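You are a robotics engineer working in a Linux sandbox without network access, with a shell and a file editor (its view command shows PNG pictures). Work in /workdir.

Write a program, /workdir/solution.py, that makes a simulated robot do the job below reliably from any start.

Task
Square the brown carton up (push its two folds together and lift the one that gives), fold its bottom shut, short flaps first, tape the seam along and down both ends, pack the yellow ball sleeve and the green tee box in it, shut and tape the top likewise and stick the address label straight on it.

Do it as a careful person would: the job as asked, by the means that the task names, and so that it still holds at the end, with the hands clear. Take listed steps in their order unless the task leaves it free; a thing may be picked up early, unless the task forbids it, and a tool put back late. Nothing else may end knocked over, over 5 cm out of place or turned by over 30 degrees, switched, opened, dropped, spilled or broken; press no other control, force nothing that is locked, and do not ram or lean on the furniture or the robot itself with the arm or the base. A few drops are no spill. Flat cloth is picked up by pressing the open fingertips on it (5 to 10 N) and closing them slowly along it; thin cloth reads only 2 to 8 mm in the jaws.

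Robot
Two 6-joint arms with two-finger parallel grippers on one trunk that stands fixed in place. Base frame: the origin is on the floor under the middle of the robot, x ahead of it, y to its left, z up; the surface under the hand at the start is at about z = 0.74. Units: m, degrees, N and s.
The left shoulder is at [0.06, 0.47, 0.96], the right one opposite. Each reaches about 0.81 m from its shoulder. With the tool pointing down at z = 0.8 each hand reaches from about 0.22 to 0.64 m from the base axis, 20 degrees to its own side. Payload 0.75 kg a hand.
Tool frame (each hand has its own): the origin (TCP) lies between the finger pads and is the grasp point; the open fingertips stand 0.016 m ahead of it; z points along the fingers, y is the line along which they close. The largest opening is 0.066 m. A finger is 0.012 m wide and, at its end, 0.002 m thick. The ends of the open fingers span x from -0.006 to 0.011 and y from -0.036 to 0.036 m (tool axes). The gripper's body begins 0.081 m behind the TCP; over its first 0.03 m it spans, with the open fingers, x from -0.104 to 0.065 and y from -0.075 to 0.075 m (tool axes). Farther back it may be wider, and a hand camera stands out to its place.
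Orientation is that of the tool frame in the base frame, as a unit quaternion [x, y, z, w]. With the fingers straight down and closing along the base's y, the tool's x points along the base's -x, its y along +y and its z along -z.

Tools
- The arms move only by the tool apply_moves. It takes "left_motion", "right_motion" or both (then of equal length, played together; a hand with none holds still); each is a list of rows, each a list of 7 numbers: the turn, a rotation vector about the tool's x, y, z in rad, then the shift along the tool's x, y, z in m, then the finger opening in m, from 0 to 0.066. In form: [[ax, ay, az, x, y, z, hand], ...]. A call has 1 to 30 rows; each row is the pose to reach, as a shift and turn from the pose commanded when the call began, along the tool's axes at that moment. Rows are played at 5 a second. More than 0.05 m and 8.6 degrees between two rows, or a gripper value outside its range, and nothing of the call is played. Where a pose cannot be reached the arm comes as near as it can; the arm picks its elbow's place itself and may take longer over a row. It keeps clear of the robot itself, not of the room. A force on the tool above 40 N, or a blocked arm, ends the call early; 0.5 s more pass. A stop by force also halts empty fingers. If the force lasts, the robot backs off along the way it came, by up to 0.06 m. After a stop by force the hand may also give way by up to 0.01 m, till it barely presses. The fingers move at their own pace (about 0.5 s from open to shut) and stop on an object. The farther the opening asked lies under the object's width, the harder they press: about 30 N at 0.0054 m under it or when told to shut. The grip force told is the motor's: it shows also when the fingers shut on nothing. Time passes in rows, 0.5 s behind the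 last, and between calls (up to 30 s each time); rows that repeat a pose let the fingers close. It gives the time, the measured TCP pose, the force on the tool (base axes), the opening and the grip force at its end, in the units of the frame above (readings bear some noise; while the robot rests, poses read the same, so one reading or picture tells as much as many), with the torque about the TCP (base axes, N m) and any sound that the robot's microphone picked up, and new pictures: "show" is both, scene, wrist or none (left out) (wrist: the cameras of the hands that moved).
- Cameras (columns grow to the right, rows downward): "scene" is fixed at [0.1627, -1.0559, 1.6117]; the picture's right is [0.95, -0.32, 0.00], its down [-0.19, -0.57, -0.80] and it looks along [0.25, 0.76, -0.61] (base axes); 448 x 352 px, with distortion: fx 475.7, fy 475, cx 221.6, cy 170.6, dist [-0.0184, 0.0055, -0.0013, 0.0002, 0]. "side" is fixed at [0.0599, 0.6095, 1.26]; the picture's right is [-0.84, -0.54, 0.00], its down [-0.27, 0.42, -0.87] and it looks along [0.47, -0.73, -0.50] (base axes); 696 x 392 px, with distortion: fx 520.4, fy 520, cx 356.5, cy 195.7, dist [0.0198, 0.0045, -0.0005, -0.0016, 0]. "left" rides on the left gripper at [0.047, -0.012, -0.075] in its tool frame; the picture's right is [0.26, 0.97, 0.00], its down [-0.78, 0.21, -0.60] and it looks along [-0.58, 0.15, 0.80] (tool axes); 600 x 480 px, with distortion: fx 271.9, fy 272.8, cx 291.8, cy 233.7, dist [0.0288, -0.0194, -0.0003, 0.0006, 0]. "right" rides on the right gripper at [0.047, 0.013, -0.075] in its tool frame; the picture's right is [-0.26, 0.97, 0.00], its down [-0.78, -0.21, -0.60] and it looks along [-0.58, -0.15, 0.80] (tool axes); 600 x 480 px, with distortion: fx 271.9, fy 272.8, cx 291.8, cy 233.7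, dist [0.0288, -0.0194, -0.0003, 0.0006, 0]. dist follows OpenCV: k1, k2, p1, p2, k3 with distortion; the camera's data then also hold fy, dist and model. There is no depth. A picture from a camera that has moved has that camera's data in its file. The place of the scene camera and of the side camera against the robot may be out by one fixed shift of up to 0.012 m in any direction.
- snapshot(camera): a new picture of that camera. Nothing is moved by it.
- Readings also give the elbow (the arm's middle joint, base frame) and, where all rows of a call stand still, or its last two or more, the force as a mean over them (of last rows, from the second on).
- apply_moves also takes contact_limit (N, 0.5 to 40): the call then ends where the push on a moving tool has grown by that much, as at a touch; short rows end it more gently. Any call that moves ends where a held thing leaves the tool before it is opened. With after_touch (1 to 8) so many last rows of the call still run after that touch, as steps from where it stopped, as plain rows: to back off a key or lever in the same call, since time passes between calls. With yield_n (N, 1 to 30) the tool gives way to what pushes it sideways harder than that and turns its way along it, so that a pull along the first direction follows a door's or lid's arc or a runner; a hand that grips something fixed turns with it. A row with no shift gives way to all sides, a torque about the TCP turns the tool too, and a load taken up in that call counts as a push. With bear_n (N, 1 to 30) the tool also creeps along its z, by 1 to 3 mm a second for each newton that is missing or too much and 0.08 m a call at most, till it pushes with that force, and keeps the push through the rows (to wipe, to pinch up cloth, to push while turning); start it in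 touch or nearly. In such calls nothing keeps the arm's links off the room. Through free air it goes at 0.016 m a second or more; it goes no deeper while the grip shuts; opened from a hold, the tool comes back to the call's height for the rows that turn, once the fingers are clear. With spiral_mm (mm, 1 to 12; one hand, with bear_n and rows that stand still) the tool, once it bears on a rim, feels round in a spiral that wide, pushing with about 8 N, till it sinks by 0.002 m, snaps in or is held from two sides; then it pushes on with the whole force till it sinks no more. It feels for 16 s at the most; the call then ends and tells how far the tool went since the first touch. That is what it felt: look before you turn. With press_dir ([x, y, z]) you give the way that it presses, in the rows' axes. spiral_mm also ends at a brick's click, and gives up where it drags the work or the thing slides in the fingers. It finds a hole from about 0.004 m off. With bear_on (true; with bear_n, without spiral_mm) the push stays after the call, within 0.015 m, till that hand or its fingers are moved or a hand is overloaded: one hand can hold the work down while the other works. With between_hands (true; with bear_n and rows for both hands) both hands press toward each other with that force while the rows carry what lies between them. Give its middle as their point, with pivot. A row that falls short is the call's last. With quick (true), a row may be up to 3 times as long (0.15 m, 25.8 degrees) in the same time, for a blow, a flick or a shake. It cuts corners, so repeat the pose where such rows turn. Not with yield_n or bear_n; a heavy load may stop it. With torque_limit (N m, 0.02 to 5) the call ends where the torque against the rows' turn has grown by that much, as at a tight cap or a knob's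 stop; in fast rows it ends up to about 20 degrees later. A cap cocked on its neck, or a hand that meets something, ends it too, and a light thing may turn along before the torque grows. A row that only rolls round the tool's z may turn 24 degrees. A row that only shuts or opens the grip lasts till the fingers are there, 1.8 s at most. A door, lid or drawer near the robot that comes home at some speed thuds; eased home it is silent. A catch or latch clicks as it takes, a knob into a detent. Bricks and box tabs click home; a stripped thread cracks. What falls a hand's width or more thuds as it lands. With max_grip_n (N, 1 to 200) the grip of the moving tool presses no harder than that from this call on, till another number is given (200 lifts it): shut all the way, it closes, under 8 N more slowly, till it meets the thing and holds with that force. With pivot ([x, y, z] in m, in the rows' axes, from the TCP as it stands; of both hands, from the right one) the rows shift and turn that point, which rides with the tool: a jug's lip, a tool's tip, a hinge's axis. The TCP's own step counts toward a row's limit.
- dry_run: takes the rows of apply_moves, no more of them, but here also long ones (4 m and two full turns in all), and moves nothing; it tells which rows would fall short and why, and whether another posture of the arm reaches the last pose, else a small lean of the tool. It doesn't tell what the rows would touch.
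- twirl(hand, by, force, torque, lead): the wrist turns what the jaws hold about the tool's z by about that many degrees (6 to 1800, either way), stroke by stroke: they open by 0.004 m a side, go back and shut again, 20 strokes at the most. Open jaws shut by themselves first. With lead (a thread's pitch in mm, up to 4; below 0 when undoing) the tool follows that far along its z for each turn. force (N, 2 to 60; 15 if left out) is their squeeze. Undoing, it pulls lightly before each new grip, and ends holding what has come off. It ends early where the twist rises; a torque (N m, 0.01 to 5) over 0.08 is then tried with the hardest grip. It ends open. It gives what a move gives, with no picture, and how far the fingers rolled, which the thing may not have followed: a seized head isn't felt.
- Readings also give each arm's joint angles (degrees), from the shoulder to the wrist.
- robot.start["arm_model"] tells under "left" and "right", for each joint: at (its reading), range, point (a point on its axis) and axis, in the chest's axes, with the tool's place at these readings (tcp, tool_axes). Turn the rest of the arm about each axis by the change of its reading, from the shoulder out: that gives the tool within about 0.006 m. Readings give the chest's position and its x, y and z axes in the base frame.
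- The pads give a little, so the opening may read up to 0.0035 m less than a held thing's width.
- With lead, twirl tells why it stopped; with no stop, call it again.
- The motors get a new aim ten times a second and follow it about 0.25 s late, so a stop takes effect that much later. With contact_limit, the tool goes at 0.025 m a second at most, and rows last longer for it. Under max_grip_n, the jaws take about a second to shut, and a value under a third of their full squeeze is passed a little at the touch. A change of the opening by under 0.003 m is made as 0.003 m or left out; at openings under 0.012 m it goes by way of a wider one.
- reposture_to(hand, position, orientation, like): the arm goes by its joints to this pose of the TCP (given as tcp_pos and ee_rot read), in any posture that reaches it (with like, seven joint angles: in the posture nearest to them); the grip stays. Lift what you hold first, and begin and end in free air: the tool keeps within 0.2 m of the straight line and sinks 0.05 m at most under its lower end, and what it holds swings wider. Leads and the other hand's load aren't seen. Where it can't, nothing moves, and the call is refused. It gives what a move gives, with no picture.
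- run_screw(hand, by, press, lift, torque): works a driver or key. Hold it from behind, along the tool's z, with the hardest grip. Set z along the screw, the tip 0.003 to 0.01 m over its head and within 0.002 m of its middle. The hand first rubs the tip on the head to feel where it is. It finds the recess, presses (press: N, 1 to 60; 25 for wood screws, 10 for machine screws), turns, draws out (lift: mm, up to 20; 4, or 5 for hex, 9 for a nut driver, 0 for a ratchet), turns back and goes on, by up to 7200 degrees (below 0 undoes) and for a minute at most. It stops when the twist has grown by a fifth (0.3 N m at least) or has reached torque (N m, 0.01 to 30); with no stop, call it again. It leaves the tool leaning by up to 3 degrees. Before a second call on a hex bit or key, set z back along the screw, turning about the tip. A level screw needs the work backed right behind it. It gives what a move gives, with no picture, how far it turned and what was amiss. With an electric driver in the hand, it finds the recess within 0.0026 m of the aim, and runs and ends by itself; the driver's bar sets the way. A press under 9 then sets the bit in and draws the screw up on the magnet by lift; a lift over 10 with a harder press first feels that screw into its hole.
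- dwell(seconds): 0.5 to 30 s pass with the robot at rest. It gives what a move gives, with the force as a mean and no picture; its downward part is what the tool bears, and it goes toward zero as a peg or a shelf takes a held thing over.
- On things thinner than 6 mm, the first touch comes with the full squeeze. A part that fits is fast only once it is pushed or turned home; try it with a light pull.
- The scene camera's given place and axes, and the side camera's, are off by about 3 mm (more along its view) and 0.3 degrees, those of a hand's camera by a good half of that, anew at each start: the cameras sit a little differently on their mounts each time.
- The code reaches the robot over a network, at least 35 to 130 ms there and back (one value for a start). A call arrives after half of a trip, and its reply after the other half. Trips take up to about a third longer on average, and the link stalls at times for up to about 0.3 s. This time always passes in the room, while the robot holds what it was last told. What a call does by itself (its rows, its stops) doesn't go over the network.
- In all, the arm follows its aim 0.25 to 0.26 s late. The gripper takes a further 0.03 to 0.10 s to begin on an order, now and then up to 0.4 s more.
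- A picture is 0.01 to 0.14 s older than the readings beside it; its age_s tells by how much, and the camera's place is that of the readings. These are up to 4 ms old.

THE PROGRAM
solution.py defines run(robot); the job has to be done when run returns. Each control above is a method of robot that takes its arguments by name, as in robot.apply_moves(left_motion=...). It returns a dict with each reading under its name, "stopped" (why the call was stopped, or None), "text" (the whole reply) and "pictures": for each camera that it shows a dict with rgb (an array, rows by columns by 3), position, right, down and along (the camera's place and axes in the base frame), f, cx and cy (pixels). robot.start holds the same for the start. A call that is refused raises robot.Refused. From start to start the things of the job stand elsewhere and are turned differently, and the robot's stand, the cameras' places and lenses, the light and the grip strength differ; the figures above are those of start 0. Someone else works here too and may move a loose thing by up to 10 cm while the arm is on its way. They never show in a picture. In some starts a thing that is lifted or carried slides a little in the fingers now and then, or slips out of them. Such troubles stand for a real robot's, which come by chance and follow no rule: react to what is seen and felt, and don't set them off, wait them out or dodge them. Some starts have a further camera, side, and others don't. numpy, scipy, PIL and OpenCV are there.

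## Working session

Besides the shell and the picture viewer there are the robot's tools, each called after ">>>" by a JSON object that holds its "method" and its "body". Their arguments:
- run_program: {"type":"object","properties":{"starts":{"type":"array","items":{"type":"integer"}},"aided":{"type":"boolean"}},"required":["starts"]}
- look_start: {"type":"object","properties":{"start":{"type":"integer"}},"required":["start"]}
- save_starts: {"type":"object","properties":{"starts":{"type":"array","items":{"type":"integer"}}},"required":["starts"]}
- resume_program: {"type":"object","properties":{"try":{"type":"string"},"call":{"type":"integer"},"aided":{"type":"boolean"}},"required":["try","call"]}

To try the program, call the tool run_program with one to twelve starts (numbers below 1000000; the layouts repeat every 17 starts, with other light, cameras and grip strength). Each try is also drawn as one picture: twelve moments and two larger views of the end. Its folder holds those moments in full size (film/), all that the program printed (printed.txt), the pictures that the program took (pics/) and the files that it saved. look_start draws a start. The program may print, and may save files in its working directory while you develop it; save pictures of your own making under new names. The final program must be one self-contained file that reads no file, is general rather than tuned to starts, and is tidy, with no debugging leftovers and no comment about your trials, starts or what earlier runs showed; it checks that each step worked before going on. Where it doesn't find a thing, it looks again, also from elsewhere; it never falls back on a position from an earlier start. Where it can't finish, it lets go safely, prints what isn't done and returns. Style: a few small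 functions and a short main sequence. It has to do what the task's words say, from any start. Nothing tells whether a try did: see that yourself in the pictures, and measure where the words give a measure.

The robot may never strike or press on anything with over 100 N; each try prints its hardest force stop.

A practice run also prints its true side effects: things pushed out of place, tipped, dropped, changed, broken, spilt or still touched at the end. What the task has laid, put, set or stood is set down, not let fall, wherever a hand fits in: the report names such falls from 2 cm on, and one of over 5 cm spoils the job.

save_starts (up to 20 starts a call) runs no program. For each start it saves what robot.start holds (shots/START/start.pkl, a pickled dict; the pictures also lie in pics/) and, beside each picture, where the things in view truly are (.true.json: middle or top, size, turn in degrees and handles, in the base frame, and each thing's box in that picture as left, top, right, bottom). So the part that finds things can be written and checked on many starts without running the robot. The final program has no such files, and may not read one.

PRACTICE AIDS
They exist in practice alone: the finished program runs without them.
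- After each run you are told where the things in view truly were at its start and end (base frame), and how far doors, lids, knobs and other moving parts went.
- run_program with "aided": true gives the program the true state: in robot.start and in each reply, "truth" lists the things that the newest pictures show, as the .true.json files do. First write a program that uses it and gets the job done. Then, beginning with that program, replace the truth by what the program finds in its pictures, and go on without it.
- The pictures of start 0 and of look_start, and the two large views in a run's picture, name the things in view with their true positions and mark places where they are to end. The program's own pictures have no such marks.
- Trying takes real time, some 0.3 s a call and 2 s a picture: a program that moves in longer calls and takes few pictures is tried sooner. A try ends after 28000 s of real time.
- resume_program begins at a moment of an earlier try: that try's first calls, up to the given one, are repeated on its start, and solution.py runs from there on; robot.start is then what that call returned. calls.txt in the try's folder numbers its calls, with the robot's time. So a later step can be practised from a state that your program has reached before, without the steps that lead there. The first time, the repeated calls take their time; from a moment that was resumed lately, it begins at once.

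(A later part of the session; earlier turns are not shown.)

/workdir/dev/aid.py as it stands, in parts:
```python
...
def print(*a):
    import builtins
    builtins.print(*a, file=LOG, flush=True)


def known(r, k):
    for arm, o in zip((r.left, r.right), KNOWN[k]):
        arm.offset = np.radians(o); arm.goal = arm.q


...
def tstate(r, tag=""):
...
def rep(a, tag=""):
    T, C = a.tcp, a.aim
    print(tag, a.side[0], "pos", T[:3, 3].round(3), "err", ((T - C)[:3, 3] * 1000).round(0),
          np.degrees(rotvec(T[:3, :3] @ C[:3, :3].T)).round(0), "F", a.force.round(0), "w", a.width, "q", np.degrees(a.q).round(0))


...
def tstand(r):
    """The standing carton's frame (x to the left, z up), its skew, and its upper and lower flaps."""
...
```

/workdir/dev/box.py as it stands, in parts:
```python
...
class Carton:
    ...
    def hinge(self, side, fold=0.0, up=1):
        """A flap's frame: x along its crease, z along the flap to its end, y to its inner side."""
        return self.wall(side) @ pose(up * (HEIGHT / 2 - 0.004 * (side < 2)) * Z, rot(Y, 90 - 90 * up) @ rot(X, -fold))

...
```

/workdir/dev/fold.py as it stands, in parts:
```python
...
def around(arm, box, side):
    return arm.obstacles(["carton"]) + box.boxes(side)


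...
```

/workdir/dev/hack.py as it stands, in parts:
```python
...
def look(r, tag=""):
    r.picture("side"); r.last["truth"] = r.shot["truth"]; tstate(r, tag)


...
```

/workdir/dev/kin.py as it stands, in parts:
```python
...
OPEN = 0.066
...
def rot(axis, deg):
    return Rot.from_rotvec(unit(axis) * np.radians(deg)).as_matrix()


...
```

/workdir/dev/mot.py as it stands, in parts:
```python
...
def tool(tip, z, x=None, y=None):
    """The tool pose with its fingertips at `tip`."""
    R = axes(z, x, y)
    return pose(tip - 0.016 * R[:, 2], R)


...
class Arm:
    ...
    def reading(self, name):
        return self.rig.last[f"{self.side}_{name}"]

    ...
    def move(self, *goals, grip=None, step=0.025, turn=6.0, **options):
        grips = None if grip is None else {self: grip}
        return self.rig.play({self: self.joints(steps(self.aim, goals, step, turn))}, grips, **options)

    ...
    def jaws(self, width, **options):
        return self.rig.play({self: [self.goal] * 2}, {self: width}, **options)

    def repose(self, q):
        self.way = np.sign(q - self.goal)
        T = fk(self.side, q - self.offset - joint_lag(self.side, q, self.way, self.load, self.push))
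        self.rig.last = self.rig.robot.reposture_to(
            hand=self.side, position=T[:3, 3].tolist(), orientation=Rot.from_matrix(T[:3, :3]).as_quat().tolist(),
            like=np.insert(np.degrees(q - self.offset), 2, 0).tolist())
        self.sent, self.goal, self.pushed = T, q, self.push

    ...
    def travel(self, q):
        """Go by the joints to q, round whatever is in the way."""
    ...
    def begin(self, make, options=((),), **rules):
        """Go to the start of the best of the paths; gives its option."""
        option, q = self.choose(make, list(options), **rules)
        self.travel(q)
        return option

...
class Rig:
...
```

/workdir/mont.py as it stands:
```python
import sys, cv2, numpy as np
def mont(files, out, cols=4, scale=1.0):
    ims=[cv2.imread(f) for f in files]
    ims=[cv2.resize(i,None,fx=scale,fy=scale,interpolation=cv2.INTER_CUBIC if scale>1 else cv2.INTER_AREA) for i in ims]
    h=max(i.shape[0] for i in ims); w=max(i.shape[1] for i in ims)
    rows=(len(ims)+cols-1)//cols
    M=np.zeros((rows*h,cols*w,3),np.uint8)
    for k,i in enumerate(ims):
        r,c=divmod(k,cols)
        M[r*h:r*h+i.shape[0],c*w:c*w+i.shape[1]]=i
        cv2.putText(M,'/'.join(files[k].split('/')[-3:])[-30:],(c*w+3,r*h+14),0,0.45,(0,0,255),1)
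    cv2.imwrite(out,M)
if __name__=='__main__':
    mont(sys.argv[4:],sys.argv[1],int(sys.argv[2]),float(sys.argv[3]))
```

```bash
cd /workdir/dev && cat aid.py fold.py e3.py hack.py standup.py; cat ../last.sh build.sh
```

```text
LOG = open("log.txt", "w")
np.set_printoptions(suppress=True, linewidth=200)
KNOWN = {13: ([0.78, 0.81, -0.69, -0.96, -2.52, 4.66], [-0.61, 0.43, -0.93, 1.72, 1.03, -1.19])}


def print(*a):
    import builtins
    builtins.print(*a, file=LOG, flush=True)


def known(r, k):
    for arm, o in zip((r.left, r.right), KNOWN[k]):
        arm.offset = np.radians(o); arm.goal = arm.q


def truth(r, name):
    for src in (getattr(r, "shot", {}), r.last, r.robot.start):
        for t in src.get("truth", []):
            if t["name"] == name:
                return t


def tcarton(r):
    """Box frame (x along the front wall to the left fold, y front to back, z bottom to top), if square."""
    d = {t["name"][13:]: t for t in r.last["truth"] if t["name"].startswith("brown carton")}
    H = -unit(next(d[n + " wall"]["axis"] for n in ("right", "back", "left") if n + " wall" in d))
    L = unit(next(k * np.array(d[n + " flap"]["axis"]) for n, k in (("front bottom", 1), ("front top", -1), ("back bottom", -1), ("back top", 1)) if n + " flap" in d))
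    R = axes(H, x=L)
    return pose(np.array(d["inside"]["top"]) + 0.0445 * R[:, 2], R)


def tstate(r, tag=""):
    d = {t["name"]: t for t in r.last.get("truth", [])}
    a = lambda n: "%4s" % (round(d["brown carton " + n]["now"], 1 if "wall" in n else None) if "brown carton " + n in d else "-")
    c = d.get("brown carton", {})
    print(tag, "t=%.0f" % r.last["time"], "walls", a("right wall"), a("left wall"),
          "| bot LRFB", *[a(w + " bottom flap") for w in ("left", "right", "front", "back")],
          "| top", *[a(w + " top flap") for w in ("left", "right", "front", "back")], c.get("centre"), c.get("yaw"), c.get("tilt"))


def rep(a, tag=""):
    T, C = a.tcp, a.aim
    print(tag, a.side[0], "pos", T[:3, 3].round(3), "err", ((T - C)[:3, 3] * 1000).round(0),
          np.degrees(rotvec(T[:3, :3] @ C[:3, :3].T)).round(0), "F", a.force.round(0), "w", a.width, "q", np.degrees(a.q).round(0))


DATA = []
_play = Rig.play


def _logged(self, paths, grips=None, **o):
    why = _play(self, paths, grips, **o)
    if not why and "bear_n" not in o:
        for a in paths:
            DATA.append(dict(side=a.side, qc=ik(a.side, a.sent, a.q), q=a.q - a.offset, F=a.force, M=np.array(a.reading("ft_torque")), way=a.way, load=a.load))
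        import pickle; pickle.dump(DATA, open("data.pkl", "wb"))
    return why


Rig.play = _logged


_init = Rig.__init__


def _saved(self, robot):
    import pickle
    if type(robot).__name__ != "R":
        open("begin.txt", "w").write(repr({k: v for k, v in robot.start.items() if k != "pictures"}))
    _init(self, robot)


Rig.__init__ = _saved


def tworld(r):
    for src in (r.robot.start, r.last, getattr(r, "shot", {})):
        for t in src.get("truth", []):
            if t["name"] in ("yellow ball sleeve", "green tee box", "label feeder", "red tape gun", "address label"):
                r.world[t["name"]] = [(pose(t["centre"], rot(Z, t["yaw"])), np.array(t["size"]) / 2)]
    r.world["leaflet"] = [block([0.76, -0.5, 0.74], [0.95, 0.3, 1.005])]


def tstand(r):
    """The standing carton's frame (x to the left, z up), its skew, and its upper and lower flaps."""
    look(r); B = tcarton(r); th = wall(r)
    d = {t["name"][13:]: t for t in r.last["truth"] if t["name"].startswith("brown carton")}
    c = at(B, [-0.075 / np.tan(np.radians(th)) * np.sin(np.radians(th)), -0.075 + 0.075 * np.sin(np.radians(th)), 0])
    up = np.sign(B[2, 2]); sx = np.sign(B[1, 0])
    C = pose(c, axes(up * B[:3, 2], x=sx * B[:3, 0]))
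    sy = np.sign(C[:3, 1] @ B[:3, 1])
    skew = 180 - th if sx * sy > 0 else th
    names = ["left", "right"][::int(sx)] + ["back", "front"][::int(sy)]
    ang = lambda w: [d.get(f"{n} {w} flap", {}).get("now", 0) for n in names]
    upper, lower = (ang("top"), ang("bottom"))[::int(up)]
    box = Carton(C, skew, upper, lower)
    tworld(r); r.world["carton"] = box.boxes()
    return box


SPRING = 24


def around(arm, box, side):
    return arm.obstacles(["carton"]) + box.boxes(side)


def on_end(x, lean, k, back=0.0, depth=0.028):
    """The tool's pose in a flap's frame, its jaws over the flap's end."""
    z = rot(Y, lean) @ -Z
    return tool(np.array([x, -CARD / 2, FLAP - depth]) - back * z, z, y=k * Y)


def grip_flap(arm, T):
    arm.jaws(0.035)
    arm.move(T, step=0.015)
    arm.jaws(0)
    if arm.width < 0.001:
        raise Failed("a flap was missed")


def let_go(arm, back=0.06, width=0.035):
    arm.jaws(width)
    arm.move(arm.aim @ pose(-back * Z), step=0.015)


def crease(r, box, side, folds):
    """Break a flap's crease by bending it in the jaws."""
    arm = r.right
    bent = lambda x, lean, k, to, phis: [moved(box.hinge(side, phi), 0.002 * Z) @ on_end(x, lean, k) for phi in phis]
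    make = lambda *o: [box.hinge(side, box.upper[side]) @ on_end(*o[:3], 0.06), *bent(*o, np.linspace(box.upper[side], o[3], 4))]
    o = arm.begin(make, product((-0.035, 0, 0.035), (-30, -15, 0, 15, 30), (1, -1), folds), boxes=around(arm, box, side),
                  penalty=lambda x, lean, k, to: (lean / 90) ** 2 - to / 25 + 3, margin=0.008)
    grip_flap(arm, box.hinge(side, box.upper[side]) @ on_end(*o[:3])); rep(arm)
    arm.move(*bent(*o, np.linspace(box.upper[side], o[3], 12))); look(r, "creased"); rep(arm)
    arm.move(*bent(*o, np.linspace(o[3], o[3] - SPRING, 5)))
    box.upper[side] = o[3] - SPRING
    let_go(arm); tstate(r, "let go")
    r.world["carton"] = box.boxes()


def hold(r, arm, box, side, places):
    make = lambda *o: [box.hinge(side, box.upper[side]) @ on_end(*o, back) for back in (0.06, 0)]
    o = arm.begin(make, product(places, (-45, -30, -15, 15, 30, 45), (1, -1)),
                  penalty=lambda x, lean, k: ((lean - 35 * np.sign(x)) / 60) ** 2)
    grip_flap(arm, make(*o)[1])


def pushing(box, side, x, sway, lean, k, folds, off=0.0, radius=0.06):
    """Tool poses with the shut fingertips on a flap's outer face."""
    z = rot(Y, sway) @ tilt(Y, lean)
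    return [box.hinge(side) @ tool(rot(X, -phi) @ np.array([x, -CARD - 0.002 - off, radius]), z, x=k * X) for phi in folds]


def push(r, arm, box, side, to, places, radius=0.06):
    first = box.upper[side]
    path = lambda o, folds, off=0.0: pushing(box, side, *o, folds, off, radius)
    make = lambda *o: path(o, [first], 0.045) + path(o, np.linspace(first, to, 5))
    o = arm.begin(make, product(places, (-30, -15, 0, 15, 30), (15, 30), (1, -1)), boxes=around(arm, box, side), margin=0.008)
    arm.jaws(0)
    arm.move(*path(o, [first], 0.008))
    for phi in np.r_[np.arange(first + 15, to, 15), to]:
        arm.move(*path(o, [phi - 10, phi - 5, phi]), step=0.004); tstate(r, "push %d" % phi)
    look(r); rep(r.left); rep(r.right)
    arm.move(*path(o, np.linspace(to, 60, 8)), step=0.01); tstate(r, "back")
    box.upper[side] = 88
    r.world["carton"] = box.boxes()
    arm.shift(0.08 * Z)


def run(robot):
    r = Rig(robot); known(r, 13)
    le, ri = r.arms
    ri.repose(ri.goal); le.repose(le.goal)
    crease(r, tstand(r), 1, (35, 42, 48))
    crease(r, tstand(r), 0, (35, 42, 48))
    box = tstand(r); ri.travel(np.radians([0, 0, 90, 0, 80, 0]))
    hold(r, le, box, 2, (-0.065,))
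    push(r, ri, box, 1, 115, (-0.035, -0.02, 0), 0.055)
    let_go(le); look(r)


def park(r, name, to):
    a = r.left
    r.picture('scene'); t = truth(r, name)
    d = heading(t["yaw"])
    c = np.array(t["centre"])
    if d @ (c - SHOULDER[a.side]) < 0: d = -d
    for k in (0, 10, 20, 30):
        T = pose([c[0], c[1], 0.762], axes(tilt(c * [1, 1, 0] - SHOULDER[a.side] * [1, 1, 0], k), x=-d))
        T = pose([c[0], c[1], 0.762], axes(tilt(d, k), x=-d))
        q = ik(a.side, moved(T, 0.1 * Z), a.q)
        if q is not None and q[2] > 0.5: break
    a.goto(moved(T, 0.1 * Z)); a.move(T, grip=OPEN); rep(a)
    a.jaws(0, max_grip_n=15); rep(a); a.shift(0.1 * Z)
    T2 = pose([to[0], to[1], T[2, 3] + 0.002], T[:3, :3])
    a.move(moved(T2, 0.1 * Z)); a.move(T2); a.jaws(OPEN, max_grip_n=200); a.shift(0.12 * Z)


def drag(r, d):
    a = r.right
    B = tcarton(r)
    T = tool(at(B, [-0.075, -0.065, 0]), -Z, x=-X)
    a.goto(moved(T, 0.1 * Z)); a.move(moved(T, 0.01 * Z)); a.move(moved(T, -0.002 * Z), step=0.005); rep(a, "press")
    a.shift(d, step=0.01, bear_n=10); print(r.last["text"].splitlines()[-2:]); rep(a, "dragged"); a.shift(0.1 * Z); tstate(r)


def look(r, tag=""):
    r.picture("side"); r.last["truth"] = r.shot["truth"]; tstate(r, tag)


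def wall(r):
    return [t["now"] for t in r.last["truth"] if t["name"] in ("brown carton left wall", "brown carton right wall")][0]


def stop_left(r, B):
    L, H = B[:3, 0], B[:3, 2]
    return tool(at(B, [0.105, -0.075, 0]) + 0.001 * L - 0.003 * Z, tilt(-L, 45), H)


def fold_at(B, th):
    t = np.radians(th)
    return at(B, [-0.105 - 0.15 * np.cos(t), -0.075 + 0.15 * np.sin(t), 0])


def open_up(r):
    le, ri = r.left, r.right
    look(r); B = tcarton(r)
    L = B[:3, 0]
    TL = stop_left(r, B)
    TR = lambda th: tool(fold_at(B, th) - 0.005 * L + 0.001 * Z, tilt(L, 38), -L)
    le.goto(moved(TL, 0.12 * Z)); ri.goto(moved(TR(0), 0.12 * Z)); le.jaws(0)
    r.both((moved(TL, 0.02 * Z + 0.012 * L), moved(TR(0), 0.02 * Z - 0.012 * L)))
    r.both((moved(TL, 0.012 * L), moved(TR(0), -0.012 * L)), step=0.005)
    r.both((TL, TR(0)), step=0.005)
    le.push, ri.push = -22 * L, 22 * L
    r.play({le: [le.goal] * 5, ri: [ri.goal] * 5}); tstate(r); rep(le); rep(ri)
    ri.move(*[TR(th) for th in (3, 6, 10, 20)], step=0.005); tstate(r, 20); rep(ri)
    for th, f in ((40, 12), (60, 10), (75, 10), (88, 6)):
        d = unit(at(B, [0.105, -0.075, 0]) - fold_at(B, th) - 0.05 * Z)
        le.push, ri.push = -f * L * (d @ L), f * d
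        r.both((TL, TR(th)), step=0.01); tstate(r, th)
    rep(le); rep(ri)
    B = tcarton(r); L, H = B[:3, 0], B[:3, 2]
    le.push, ri.push = np.zeros(3), 2 * L - 11 * Z
    r.play({le: [le.goal] * 3, ri: [ri.goal] * 3}); tstate(r, "held"); rep(ri)
    le.shift(0.02 * L + 0.01 * Z, step=0.005)
    top = tool(fold_at(B, wall(r)) + 0.16 * L + 0.003 * Z, tilt(-L, 35), L)
    le.shift(0.03 * L + 0.1 * Z); le.goto(moved(top, 0.06 * Z + 0.03 * L)); le.jaws(OPEN); le.move(moved(top, 0.012 * Z))
    le.push = -10 * Z; le.move(moved(top, 0.003 * Z), step=0.003); tstate(r, "left on top"); rep(le)
    ri.push = np.zeros(3); ri.shift(0.015 * Z, step=0.005); tstate(r, "right off")


def bend(r, top, hold, first=False):
    le, ri = r.left, r.right
    B = tcarton(r); th0 = wall(r)
    L, H = B[:3, 0], B[:3, 2]
    TR = lambda th: tool(fold_at(B, th) + 0.04 * L + 0.005 * Z, tilt(L, 20), -L)
    ri.move(moved(TR(th0), 0.012 * Z))
    ri.push = -10 * Z; ri.move(TR(th0), step=0.003); tstate(r, "right on top"); rep(ri)
    if first:
        le.push = np.zeros(3); le.shift(0.02 * Z, step=0.005); le.shift(0.15 * L + 0.06 * Z); tstate(r, "left off")
    for th in list(range(int(th0) + 10, top, 10)) + [top]:
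        ri.push = 1 * L - (10 if th < 105 else 6 if th < 115 else 3) * Z
        ri.move(TR(th), step=0.01); tstate(r, th)
    rep(ri); r.picture("side")
    if hold: robot_wait(r, hold)
    ri.push = np.zeros(3)
    ri.move(*[TR(th) for th in range(top, 79, -5)], step=0.01); tstate(r, "back")
    ri.shift(0.03 * Z); look(r, "released")


def robot_wait(r, s):
    r.last = r.robot.dwell(seconds=s)


def flip(r, B, goal, th=90.0):
    """Take the carton at B by its end walls and set it down at goal."""
    le, ri = r.arms
    u = unit(B[2, :3] + goal[2, :3])
    flip_x = 1.0 if B[1, 0] > 0 else -1.0
    g = np.radians(30)
    G = [tool(s * 0.1110 * X, -s * X * np.cos(g) - u * np.sin(g), -u) for s in (flip_x, -flip_x)]
    hold = lambda T, out=0.0: [T @ moved(Gk, s * out * X) for Gk, s in zip(G, (flip_x, -flip_x))]
    sh = moved(B, -0.075 / np.tan(np.radians(th)) * B[:3, 0])
    high = [pose(np.r_[T[:2, 3], 0.93], T[:3, :3]) for T in (sh, goal)]
    path = [moved(sh, 0.08 * Z), sh] + high + [goal]
    for k, arm in enumerate(r.arms):
        arm.goto(hold(path[0], 0.04)[k], *[hold(T)[k] for T in steps(path[0], path[1:], 0.1, 15)]); arm.jaws(OPEN)
    r.both(hold(sh, 0.04)); r.both(hold(sh, 0.003), step=0.01)
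    d = flip_x * B[:3, 0]
    le.push, ri.push = -9 * d, 9 * d
    r.both(hold(sh, 0.001), hold(sh, 0.0), hold(sh, 0.0)); rep(le); rep(ri); tstate(r, "gripped")
    for T in steps(sh, [high[0]], 0.03):
        r.both(hold(T), step=0.015); tstate(r, "lift"); rep(le); rep(ri); r.picture("side")
    for T in steps(high[0], [high[1]], 0.05, 15):
        r.both(hold(T)); tstate(r, "turn"); rep(le); rep(ri)
    pass; tstate(r, "turned"); rep(le); rep(ri); r.picture("side")
    r.both(hold(moved(goal, 0.002 * Z)), step=0.01); tstate(r, "down")
    le.push = ri.push = np.zeros(3)
    r.both(hold(moved(goal, 0.002 * Z), 0.03), step=0.005); r.both(hold(moved(goal, 0.15 * Z), 0.06)); look(r, "let go")


def stand(x, y, up=-1, flaps=True, yaw=90):
    return pose([x, y, TABLE + (0.1257 if flaps else 0.0535)], axes(up * Z, x=heading(yaw)))


def best_goto(arm, make):
    """make(k) gives a path for k = +-1; go to the start of the easier one."""
    cs = [posture(arm.side, make(k))[0] for k in (1, -1)]
    k = 1 if cs[0] <= cs[1] else -1
    arm.goto(*make(k))
    return k


def stand_up(r, B, th, goal):
    a = r.right
    edge = np.array([-0.15 / np.tan(np.radians(th)), 0.15 * np.sin(np.radians(th)) - 0.0735, -0.1255])
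    def hand(T, pitch, depth=0.028, psi=20, k=1):
        z = rot(X, pitch) @ rot(Y, psi) @ Z
        return T @ tool(edge + depth * z, z, y=k * rot(X, pitch) @ Y)
    up = lambda T, h: pose(np.r_[T[:2, 3], h], T[:3, :3])
    best = None
    for k in (1, -1):
        path = [hand(B, 15, -0.04, k=k), hand(B, 15, k=k), hand(up(blend(B, goal, 0.4), 0.93), 0, k=k), hand(up(goal, 0.91), 0, k=k), hand(goal, 0, k=k)]
        c, q = posture(a.side, path); print(k, c, q is not None and np.degrees(q).round())
        if best is None or c < best[0]: best = c, path
    path = best[1]
    a.goto(moved(path[0], 0.06 * Z), *path); a.jaws(0.04); a.move(path[0]); r.picture("right"); a.move(path[1], step=0.015); rep(a); look(r, "at flap")
    a.jaws(0); rep(a); look(r, "gripped")
    for T in path[2:]:
        a.move(T, step=0.012, turn=4); rep(a); look(r); print(tcarton(r).round(3)[:3])
    a.jaws(0.03); a.shift(0.06 * Z); look(r, "let go"); print(tcarton(r).round(3)[:3])


#!/bin/bash
# usage: last.sh [pattern] [cols] [scale]  -> prints log of the newest run, montage of pics in v/a.png
cd /workdir; d=$(ls -d runs/* | sort | tail -1); echo $d
cut -c1-220 $d/log.txt 2>/dev/null | tail -${N:-70}; tail -8 $d/printed.txt | cut -c1-200
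f=$(ls $d/pics/*.png | grep -v /000_ | grep -E "${1:-.}"); [ -n "$f" ] && python3 mont.py v/a.png ${2:-3} ${3:-0.8} $f
#!/bin/bash
cd /workdir/dev; cat kin.py vis.py mot.py box.py aid.py "$@" > ../solution.py; python3 -m py_compile ../solution.py
```

>>> {"method": "resume_program", "body": {"try": "runs/025_start13", "call": 124, "aided": true}}

```text
start 13: the program ran to its end; ended at 300 s after 57 calls; force stops 0; side effects: none; picture: runs/033_start13/film.png
truly, at the start (base frame, m): brown carton middle [0.48, -0.225, 0.742], turned -90.0 degrees; yellow ball sleeve middle [0.494, 0.112, 0.763], turned -171.0 degrees; brown carton inside top [0.435, -0.225, 0.818], turned -90.0 degrees; green tee box middle [0.455, -0.009, 0.755], turned 73.0 degrees; address label middle [0.601, 0.03, 0.815], turned -90.0 degrees; brown carton back bottom flap middle [0.391, -0.375, 0.751], turned to 0.0 degrees (shut 90.0, open 0.0); brown carton front bottom flap middle [0.391, -0.225, 0.742], turned to 0.0 degrees (shut 90.0, open 0.0); brown carton left bottom flap middle [0.395, -0.195, 0.748], turned to 0.0 degrees (shut 90.0, open 0.0); brown carton right bottom flap middle [0.395, -0.405, 0.744], turned to -0.0 degrees (shut 90.0, open 0.0); brown carton back wall middle [0.48, -0.375, 0.751], turned to 178.0 degrees (shut 90.0, open 0.0); brown carton left wall middle [0.48, -0.195, 0.748], turned to 2.0 degrees (shut 90.0, open 0.0); brown carton right wall middle [0.48, -0.405, 0.744], turned to 2.0 degrees (shut 90.0, open 0.0); brown carton back top flap middle [0.569, -0.375, 0.751], turned to 0.0 degrees (shut 90.0, open 0.0); brown carton left top flap middle [0.565, -0.195, 0.748], turned to 0.0 degrees (shut 90.0, open 0.0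); brown carton front top flap middle [0.569, -0.225, 0.742], turned to 0.0 degrees (shut 90.0, open 0.0); brown carton right top flap middle [0.565, -0.405, 0.744], turned to -0.0 degrees (shut 90.0, open 0.0)
truly, at the end (base frame, m): brown carton middle [0.375, -0.098, 0.864], turned -80.0 degrees; yellow ball sleeve middle [0.479, 0.276, 0.763], turned -172.0 degrees; brown carton inside top [0.45, -0.084, 0.91], turned -80.0 degrees; green tee box middle [0.35, 0.292, 0.755], turned 73.0 degrees; address label middle [0.601, 0.03, 0.815], turned -90.0 degrees; brown carton right bottom flap middle [0.464, -0.16, 0.932], turned to 58.3 degrees (shut 90.0, open 0.0); brown carton front bottom flap middle [0.366, -0.099, 0.952], turned to -11.4 degrees (shut 90.0, open 0.0); brown carton left bottom flap middle [0.432, 0.012, 0.95], turned to 8.9 degrees (shut 90.0, open 0.0); brown carton back bottom flap middle [0.526, -0.076, 0.955], turned to -1.4 degrees (shut 90.0, open 0.0); brown carton right wall middle [0.469, -0.192, 0.865], turned to 87.9 degrees (shut 90.0, open 0.0); brown carton left wall middle [0.432, 0.018, 0.865], turned to 87.9 degrees (shut 90.0, open 0.0); brown carton back wall middle [0.527, -0.076, 0.866], turned to 92.1 degrees (shut 90.0, open 0.0); brown carton right top flap middle [0.47, -0.193, 0.78], turned to -1.1 degrees (shut 90.0, open 0.0); brown carton left top flap middle [0.434, 0.018, 0.78], turned to 1.3 degrees (shut 90.0, open 0.0); brown carton front top flap middle [0.365, -0.099, 0.777], turned to -16.7 degrees (shut 90.0, open 0.0); brown carton back top flap middle [0.528, -0.076, 0.778], turned to 1.1 degrees (shut 90.0, open 0.0)
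truly, parts that move: brown carton back bottom flap turns from 90 (shut) to 0 (open) degrees: 0 at the start, -5.3 to 0.1 on the way, -1.4 at the end; brown carton front bottom flap turns from 90 (shut) to 0 (open) degrees: 0 at the start, -29 to 0.6 on the way, -11.4 at the end; brown carton left bottom flap turns from 90 (shut) to 0 (open) degrees: 0 at the start, 0 to 24.9 on the way, 8.9 at the end; brown carton right bottom flap turns from 90 (shut) to 0 (open) degrees: -0 at the start, -0.4 to 111 on the way, 58.3 at the end; brown carton back wall turns from 90 (shut) to 0 (open) degrees: 178 at the start, 92 to 178 on the way, 92.1 at the end; brown carton left wall turns from 90 (shut) to 0 (open) degrees: 2 at the start, 2 to 88 on the way, 87.9 at the end; brown carton right wall turns from 90 (shut) to 0 (open) degrees: 2 at the start, 2 to 88 on the way, 87.9 at the end; brown carton back top flap turns from 90 (shut) to 0 (open) degrees: 0 at the start, 0 to 2 on the way, 1.1 at the end
```

```bash
cd /workdir && ./last.sh . 3 0.7
```

```text
runs/033_start13
 t=225 walls 79.9 79.9 | bot LRFB    0    0    1    0 | top    1    0    2    0 [0.361, -0.092, 0.866] -89.0 90
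choose right (0.035, -30, 1, 48) cost 1.25 room 10 [ 45.   7.  93. -27.  64.  63.]
travel right 2 [0.032 0.023]
 r pos [ 0.465 -0.215  0.975] err [1. 0. 0.] [ 0. -0. -0.] F [-0.  1.  4.] w 0.0025 q [ 42.  13.  95. -28.  56.  64.]
creased t=238 walls 80.7 80.7 | bot LRFB    0   42    1   -5 | top    1    0    1    0 [0.363, -0.094, 0.869] -90.0 90
 r pos [ 0.473 -0.172  0.962] err [ 1. -2.  4.] [ 1. -1. -1.] F [-5. -7.  1.] w 0.0031 q [ 53.  46.  53. -50. 104.  48.]
let go t=242 walls 81.8 81.8 | bot LRFB    0   19    1   -2 | top    1    0    1    0 [0.363, -0.094, 0.866] -90.0 90
 t=242 walls 81.8 81.8 | bot LRFB    0   19    1   -2 | top    1    0    1    0 [0.363, -0.094, 0.866] -90.0 90
choose right (0.035, 30, 1, 42) cost 3.39 room 0 [  67.   42.   38.  -29.   92. -107.]
travel right 18 [0.024 0.015]
 r pos [0.398 0.007 0.975] err [ 1. -0.  1.] [ 0.  0. -0.] F [2. 4. 6.] w 0.0025 q [  64.   43.   46.  -29.   83. -106.]
creased t=255 walls 75.4 75.4 | bot LRFB   25   19  -29   -2 | top    1   -1  -40    0 [0.39, -0.097, 0.862] -84.0 76
 r pos [ 0.386 -0.029  0.974] err [-4.  4. 13.] [-1. -2.  2.] F [-3.  4. 10.] w 0.0058 q [ 58.  14. 103. -46.  19. -66.]
let go t=261 walls 77.7 77.7 | bot LRFB   10   18  -11   -2 | top    1   -1  -17    0 [0.372, -0.099, 0.864] -80.0 89
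 t=261 walls 77.7 77.7 | bot LRFB   10   18  -11   -2 | top    1   -1  -17    0 [0.372, -0.099, 0.864] -80.0 89
travel right 1 [0.017 0.065]
choose left (-0.065, -30, 1) cost 0.02 room 44 [ 61.  16.  82.  -1.  50. -22.]
travel left 2 [0.065 0.03 ]
choose right (-0.035, 15, 30, 1) cost 0.08 room 13 [  17.   16.   88. -147.  -80.    8.]
travel right 2 [0.065 0.03 ]
push 33 t=284 walls 85.2 85.2 | bot LRFB   10   23  -12   -1 | top    1   -1  -17    1 [0.368, -0.101, 0.864] -79.0 89
push 48 t=285 walls 85.1 85.1 | bot LRFB   10   37  -12   -1 | top    1   -1  -17    1 [0.369, -0.1, 0.864] -79.0 89
push 63 t=287 walls 84.7 84.7 | bot LRFB   10   50  -12   -3 | top    1   -1  -17    2 [0.371, -0.099, 0.864] -78.0 89
push 78 t=289 walls 86.3 86.3 | bot LRFB   10   67  -12   -2 | top    1   -1  -17    2 [0.372, -0.099, 0.864] -78.0 89
push 93 t=291 walls 87.4 87.4 | bot LRFB   10   84  -12   -2 | top    1   -1  -17    1 [0.372, -0.099, 0.864] -78.0 89
push 108 t=292 walls 87.5 87.5 | bot LRFB   10  103  -12   -2 | top    1   -1  -17    1 [0.372, -0.099, 0.864] -79.0 89
push 115 t=294 walls 87.5 87.5 | bot LRFB   10  111  -12   -2 | top    1   -1  -17    1 [0.371, -0.099, 0.864] -79.0 89
 t=294 walls 87.5 87.5 | bot LRFB   10  111  -12   -2 | top    1   -1  -17    1 [0.371, -0.099, 0.864] -79.0 89
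 l pos [ 0.349 -0.032  0.976] err [ 4. -1.  3.] [-0. -0.  0.] F [-1.  2.  0.] w 0.0025 q [ 60.  24.  78.  -1.  45. -22.]
 r pos [ 0.436 -0.156  0.911] err [0. 4. 5.] [ 1. -0.  0.] F [2. 1. 5.] w 0.0 q [  27.   27.   87. -143.  -66.    9.]
back t=296 walls 87.5 87.5 | bot LRFB   10   58  -12   -2 | top    1   -1  -17    1 [0.371, -0.1, 0.864] -79.0 89
 t=300 walls 87.9 87.9 | bot LRFB    9   58  -11   -1 | top    1   -1  -17    1 [0.375, -0.098, 0.864] -80.0 89
```

View /workdir/v/a.png

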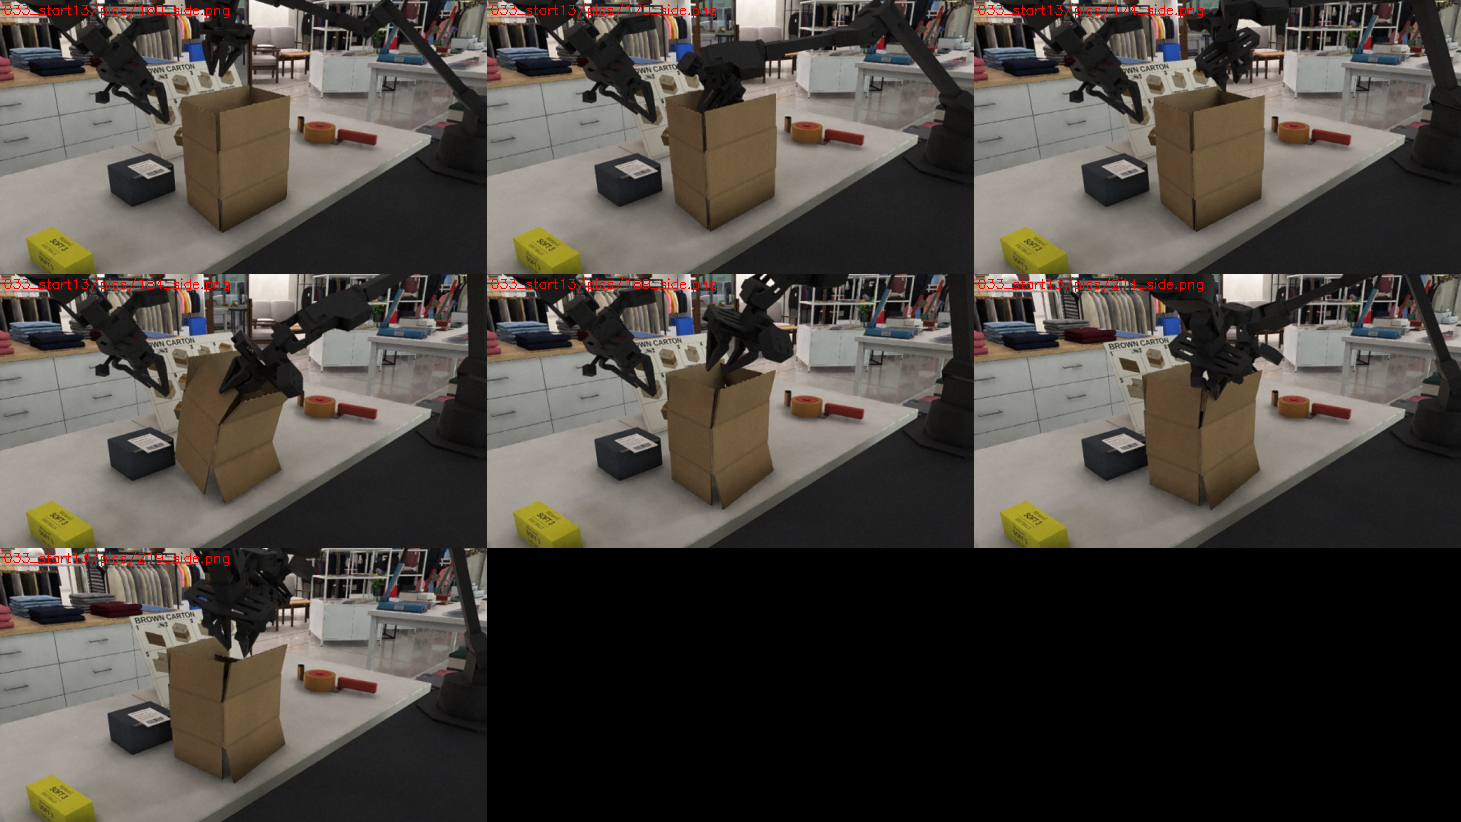

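```bash
cd /workdir && tail -3 runs/033_start13/calls.txt | cut -c1-200
cd dev && cat > e3.py <<'E'


def pinch(r, arm, box, side, depth=0.033):
    at_ = lambda x, sway, k, y, z: box.hinge(side) @ tool(np.array([x, y, z]), rot(Y, sway) @ -Z, x=k * X)
    make = lambda *o: [at_(*o, 0.022, 0.06), at_(*o, 0.022, -depth), at_(*o, 0.004, -depth)]
    o = arm.begin(make, product((-0.03, -0.015, 0, 0.015, 0.03), (-20, -10, 0, 10, 20), (1, -1)), boxes=around(arm, box, side), margin=0.008)
    arm.jaws(OPEN)
    for z in (0.02, 0, -0.015, -depth):
        arm.move(at_(*o, 0.022, z), step=0.006); tstate(r, "down %.3f" % z); rep(arm)
    look(r)
    for w in (0.055, 0.045, 0.035, 0.025, 0.015, 0.008):
        arm.move(*[at_(*o, w / 2 - 0.005, -depth)] * 2, grip=w); tstate(r, "w %.3f" % w); print(arm.width, arm.reading("grip_force"))
    look(r)
    arm.move(*[at_(*o, 0.02, -depth)] * 2, grip=0.05)
    arm.move(at_(*o, 0.02, 0.06), step=0.01); look(r, "off")


def run(robot):
    r = Rig(robot); known(r, 13)
    le, ri = r.arms
    ri.repose(ri.goal); le.repose(le.goal)
    box = tstand(r)
    le.travel(np.radians([20, 0, 90, 0, 80, 0]))
    pinch(r, ri, box, 1)
E
./build.sh hack.py fold.py e3.py
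```

```text
179 298.7 s apply_moves
180 300.1 s apply_moves
181 300.1 s snapshot
```

>>> {"method": "resume_program", "body": {"try": "runs/033_start13", "call": 181, "aided": true}}

```text
start 13: the program ran to its end; ended at 328 s after 25 calls; force stops 0; side effects: none; picture: runs/034_start13/film.png
truly, at the start (base frame, m): brown carton middle [0.48, -0.225, 0.742], turned -90.0 degrees; yellow ball sleeve middle [0.494, 0.112, 0.763], turned -171.0 degrees; brown carton inside top [0.435, -0.225, 0.818], turned -90.0 degrees; green tee box middle [0.455, -0.009, 0.755], turned 73.0 degrees; address label middle [0.601, 0.03, 0.815], turned -90.0 degrees; brown carton back bottom flap middle [0.391, -0.375, 0.751], turned to 0.0 degrees (shut 90.0, open 0.0); brown carton front bottom flap middle [0.391, -0.225, 0.742], turned to 0.0 degrees (shut 90.0, open 0.0); brown carton left bottom flap middle [0.395, -0.195, 0.748], turned to 0.0 degrees (shut 90.0, open 0.0); brown carton right bottom flap middle [0.395, -0.405, 0.744], turned to -0.0 degrees (shut 90.0, open 0.0); brown carton back wall middle [0.48, -0.375, 0.751], turned to 178.0 degrees (shut 90.0, open 0.0); brown carton left wall middle [0.48, -0.195, 0.748], turned to 2.0 degrees (shut 90.0, open 0.0); brown carton right wall middle [0.48, -0.405, 0.744], turned to 2.0 degrees (shut 90.0, open 0.0); brown carton back top flap middle [0.569, -0.375, 0.751], turned to 0.0 degrees (shut 90.0, open 0.0); brown carton left top flap middle [0.565, -0.195, 0.748], turned to 0.0 degrees (shut 90.0, open 0.0); brown carton front top flap middle [0.569, -0.225, 0.742], turned to 0.0 degrees (shut 90.0, open 0.0); brown carton right top flap middle [0.565, -0.405, 0.744],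 turned to -0.0 degrees (shut 90.0, open 0.0)
truly, at the end (base frame, m): brown carton middle [0.371, -0.1, 0.864], turned -79.0 degrees; yellow ball sleeve middle [0.479, 0.276, 0.763], turned -172.0 degrees; brown carton inside top [0.446, -0.086, 0.91], turned -79.0 degrees; green tee box middle [0.35, 0.292, 0.755], turned 73.0 degrees; address label middle [0.601, 0.03, 0.815], turned -90.0 degrees; brown carton right bottom flap middle [0.462, -0.158, 0.9], turned to 108.9 degrees (shut 90.0, open 0.0); brown carton back bottom flap middle [0.523, -0.078, 0.955], turned to -1.4 degrees (shut 90.0, open 0.0); brown carton right wall middle [0.467, -0.194, 0.865], turned to 87.3 degrees (shut 90.0, open 0.0); brown carton front bottom flap middle [0.363, -0.101, 0.952], turned to -11.3 degrees (shut 90.0, open 0.0); brown carton back wall middle [0.524, -0.078, 0.866], turned to 92.7 degrees (shut 90.0, open 0.0); brown carton left bottom flap middle [0.428, 0.01, 0.95], turned to 8.9 degrees (shut 90.0, open 0.0); brown carton right top flap middle [0.468, -0.195, 0.78], turned to -1.1 degrees (shut 90.0, open 0.0); brown carton left wall middle [0.428, 0.016, 0.865], turned to 87.3 degrees (shut 90.0, open 0.0); brown carton back top flap middle [0.524, -0.078, 0.778], turned to 0.7 degrees (shut 90.0, open 0.0); brown carton front top flap middle [0.362, -0.102, 0.777], turned to -16.2 degrees (shut 90.0, open 0.0); brown carton left top flap middle [0.429, 0.015, 0.78], turned to 1.3 degrees (shut 90.0, open 0.0)
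truly, parts that move: brown carton back bottom flap turns from 90 (shut) to 0 (open) degrees: 0 at the start, -5.3 to 0.1 on the way, -1.4 at the end; brown carton front bottom flap turns from 90 (shut) to 0 (open) degrees: 0 at the start, -29 to 0.6 on the way, -11.3 at the end; brown carton left bottom flap turns from 90 (shut) to 0 (open) degrees: 0 at the start, 0 to 24.9 on the way, 8.9 at the end; brown carton right bottom flap turns from 90 (shut) to 0 (open) degrees: -0 at the start, -0.4 to 172 on the way, 108.9 at the end; brown carton back wall turns from 90 (shut) to 0 (open) degrees: 178 at the start, 92 to 178 on the way, 92.7 at the end; brown carton left wall turns from 90 (shut) to 0 (open) degrees: 2 at the start, 2 to 88 on the way, 87.3 at the end; brown carton right wall turns from 90 (shut) to 0 (open) degrees: 2 at the start, 2 to 88 on the way, 87.3 at the end; brown carton back top flap turns from 90 (shut) to 0 (open) degrees: 0 at the start, 0 to 2 on the way, 0.7 at the end
```

```bash
cd /workdir && ./last.sh . 2 0.9
```

```text
runs/034_start13
 t=302 walls 87.9 87.9 | bot LRFB    9   58  -11   -1 | top    1   -1  -17    1 [0.375, -0.098, 0.864] -80.0 89
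travel left 1 [0.023 0.065]
choose right (0.03, -20, -1) cost 0.03 room 14 [ 40.  22.  76. -12.  64.  36.]
travel right 2 [0.061 0.03 ]
down 0.020 t=314 walls 87.9 87.9 | bot LRFB    9   74  -11   -1 | top    1   -1  -17    1 [0.375, -0.098, 0.864] -80.0 89
 r pos [ 0.489 -0.163  0.95 ] err [0. 2. 2.] [ 0. -0.  0.] F [1. 1. 3.] w 0.0661 q [ 40.  24.  81. -13.  58.  37.]
down 0.000 t=315 walls 87.9 87.9 | bot LRFB    9   91  -11   -1 | top    1   -1  -17    1 [0.375, -0.098, 0.864] -80.0 89
 r pos [ 0.49  -0.162  0.931] err [0. 3. 3.] [ 0. -0. -0.] F [1. 2. 4.] w 0.0661 q [ 40.  25.  83. -14.  55.  38.]
down -0.015 t=316 walls 87.5 87.5 | bot LRFB    9  106  -11   -1 | top    1   -1  -17    1 [0.375, -0.097, 0.864] -80.0 89
 r pos [ 0.49  -0.164  0.916] err [1. 1. 4.] [ 0. -0. -0.] F [-0. -0.  5.] w 0.0659 q [ 40.  26.  84. -14.  53.  39.]
down -0.033 t=318 walls 87.3 87.3 | bot LRFB    9  121  -11   -1 | top    1   -1  -17    1 [0.375, -0.096, 0.864] -80.0 89
 r pos [ 0.492 -0.164  0.899] err [2. 1. 4.] [ 0. -0. -0.] F [1. 0. 5.] w 0.0661 q [ 40.  27.  86. -15.  50.  40.]
 t=318 walls 87.3 87.3 | bot LRFB    9  121  -11   -1 | top    1   -1  -17    1 [0.375, -0.096, 0.864] -80.0 89
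w 0.055 t=319 walls 87.1 87.1 | bot LRFB    9  124  -11   -1 | top    1   -1  -17    2 [0.376, -0.098, 0.864] -80.0 89
0.0556 1.7
w 0.045 t=320 walls 87.3 87.3 | bot LRFB    9  130  -11   -1 | top    1   -1  -16    1 [0.372, -0.098, 0.864] -80.0 89
0.0457 1.6
w 0.035 t=321 walls 87.3 87.3 | bot LRFB    9  137  -11   -1 | top    1   -1  -16    1 [0.371, -0.098, 0.864] -79.0 89
0.0356 2.3
w 0.025 t=322 walls 87.3 87.3 | bot LRFB    9  148  -11   -1 | top    1   -1  -16    1 [0.37, -0.098, 0.864] -79.0 89
0.0252 3.8
w 0.015 t=322 walls 87.3 87.3 | bot LRFB    9  163  -11   -1 | top    1   -1  -16    1 [0.369, -0.098, 0.864] -79.0 89
0.0137 4.3
w 0.008 t=324 walls 87.2 87.2 | bot LRFB    9  172  -11   -1 | top    1   -1  -16    1 [0.37, -0.099, 0.864] -79.0 89
0.0079 4.5
 t=324 walls 87.2 87.2 | bot LRFB    9  172  -11   -1 | top    1   -1  -16    1 [0.37, -0.099, 0.864] -79.0 89
off t=328 walls 87.3 87.3 | bot LRFB    9  109  -11   -1 | top    1   -1  -16    1 [0.371, -0.1, 0.864] -79.0 89
```

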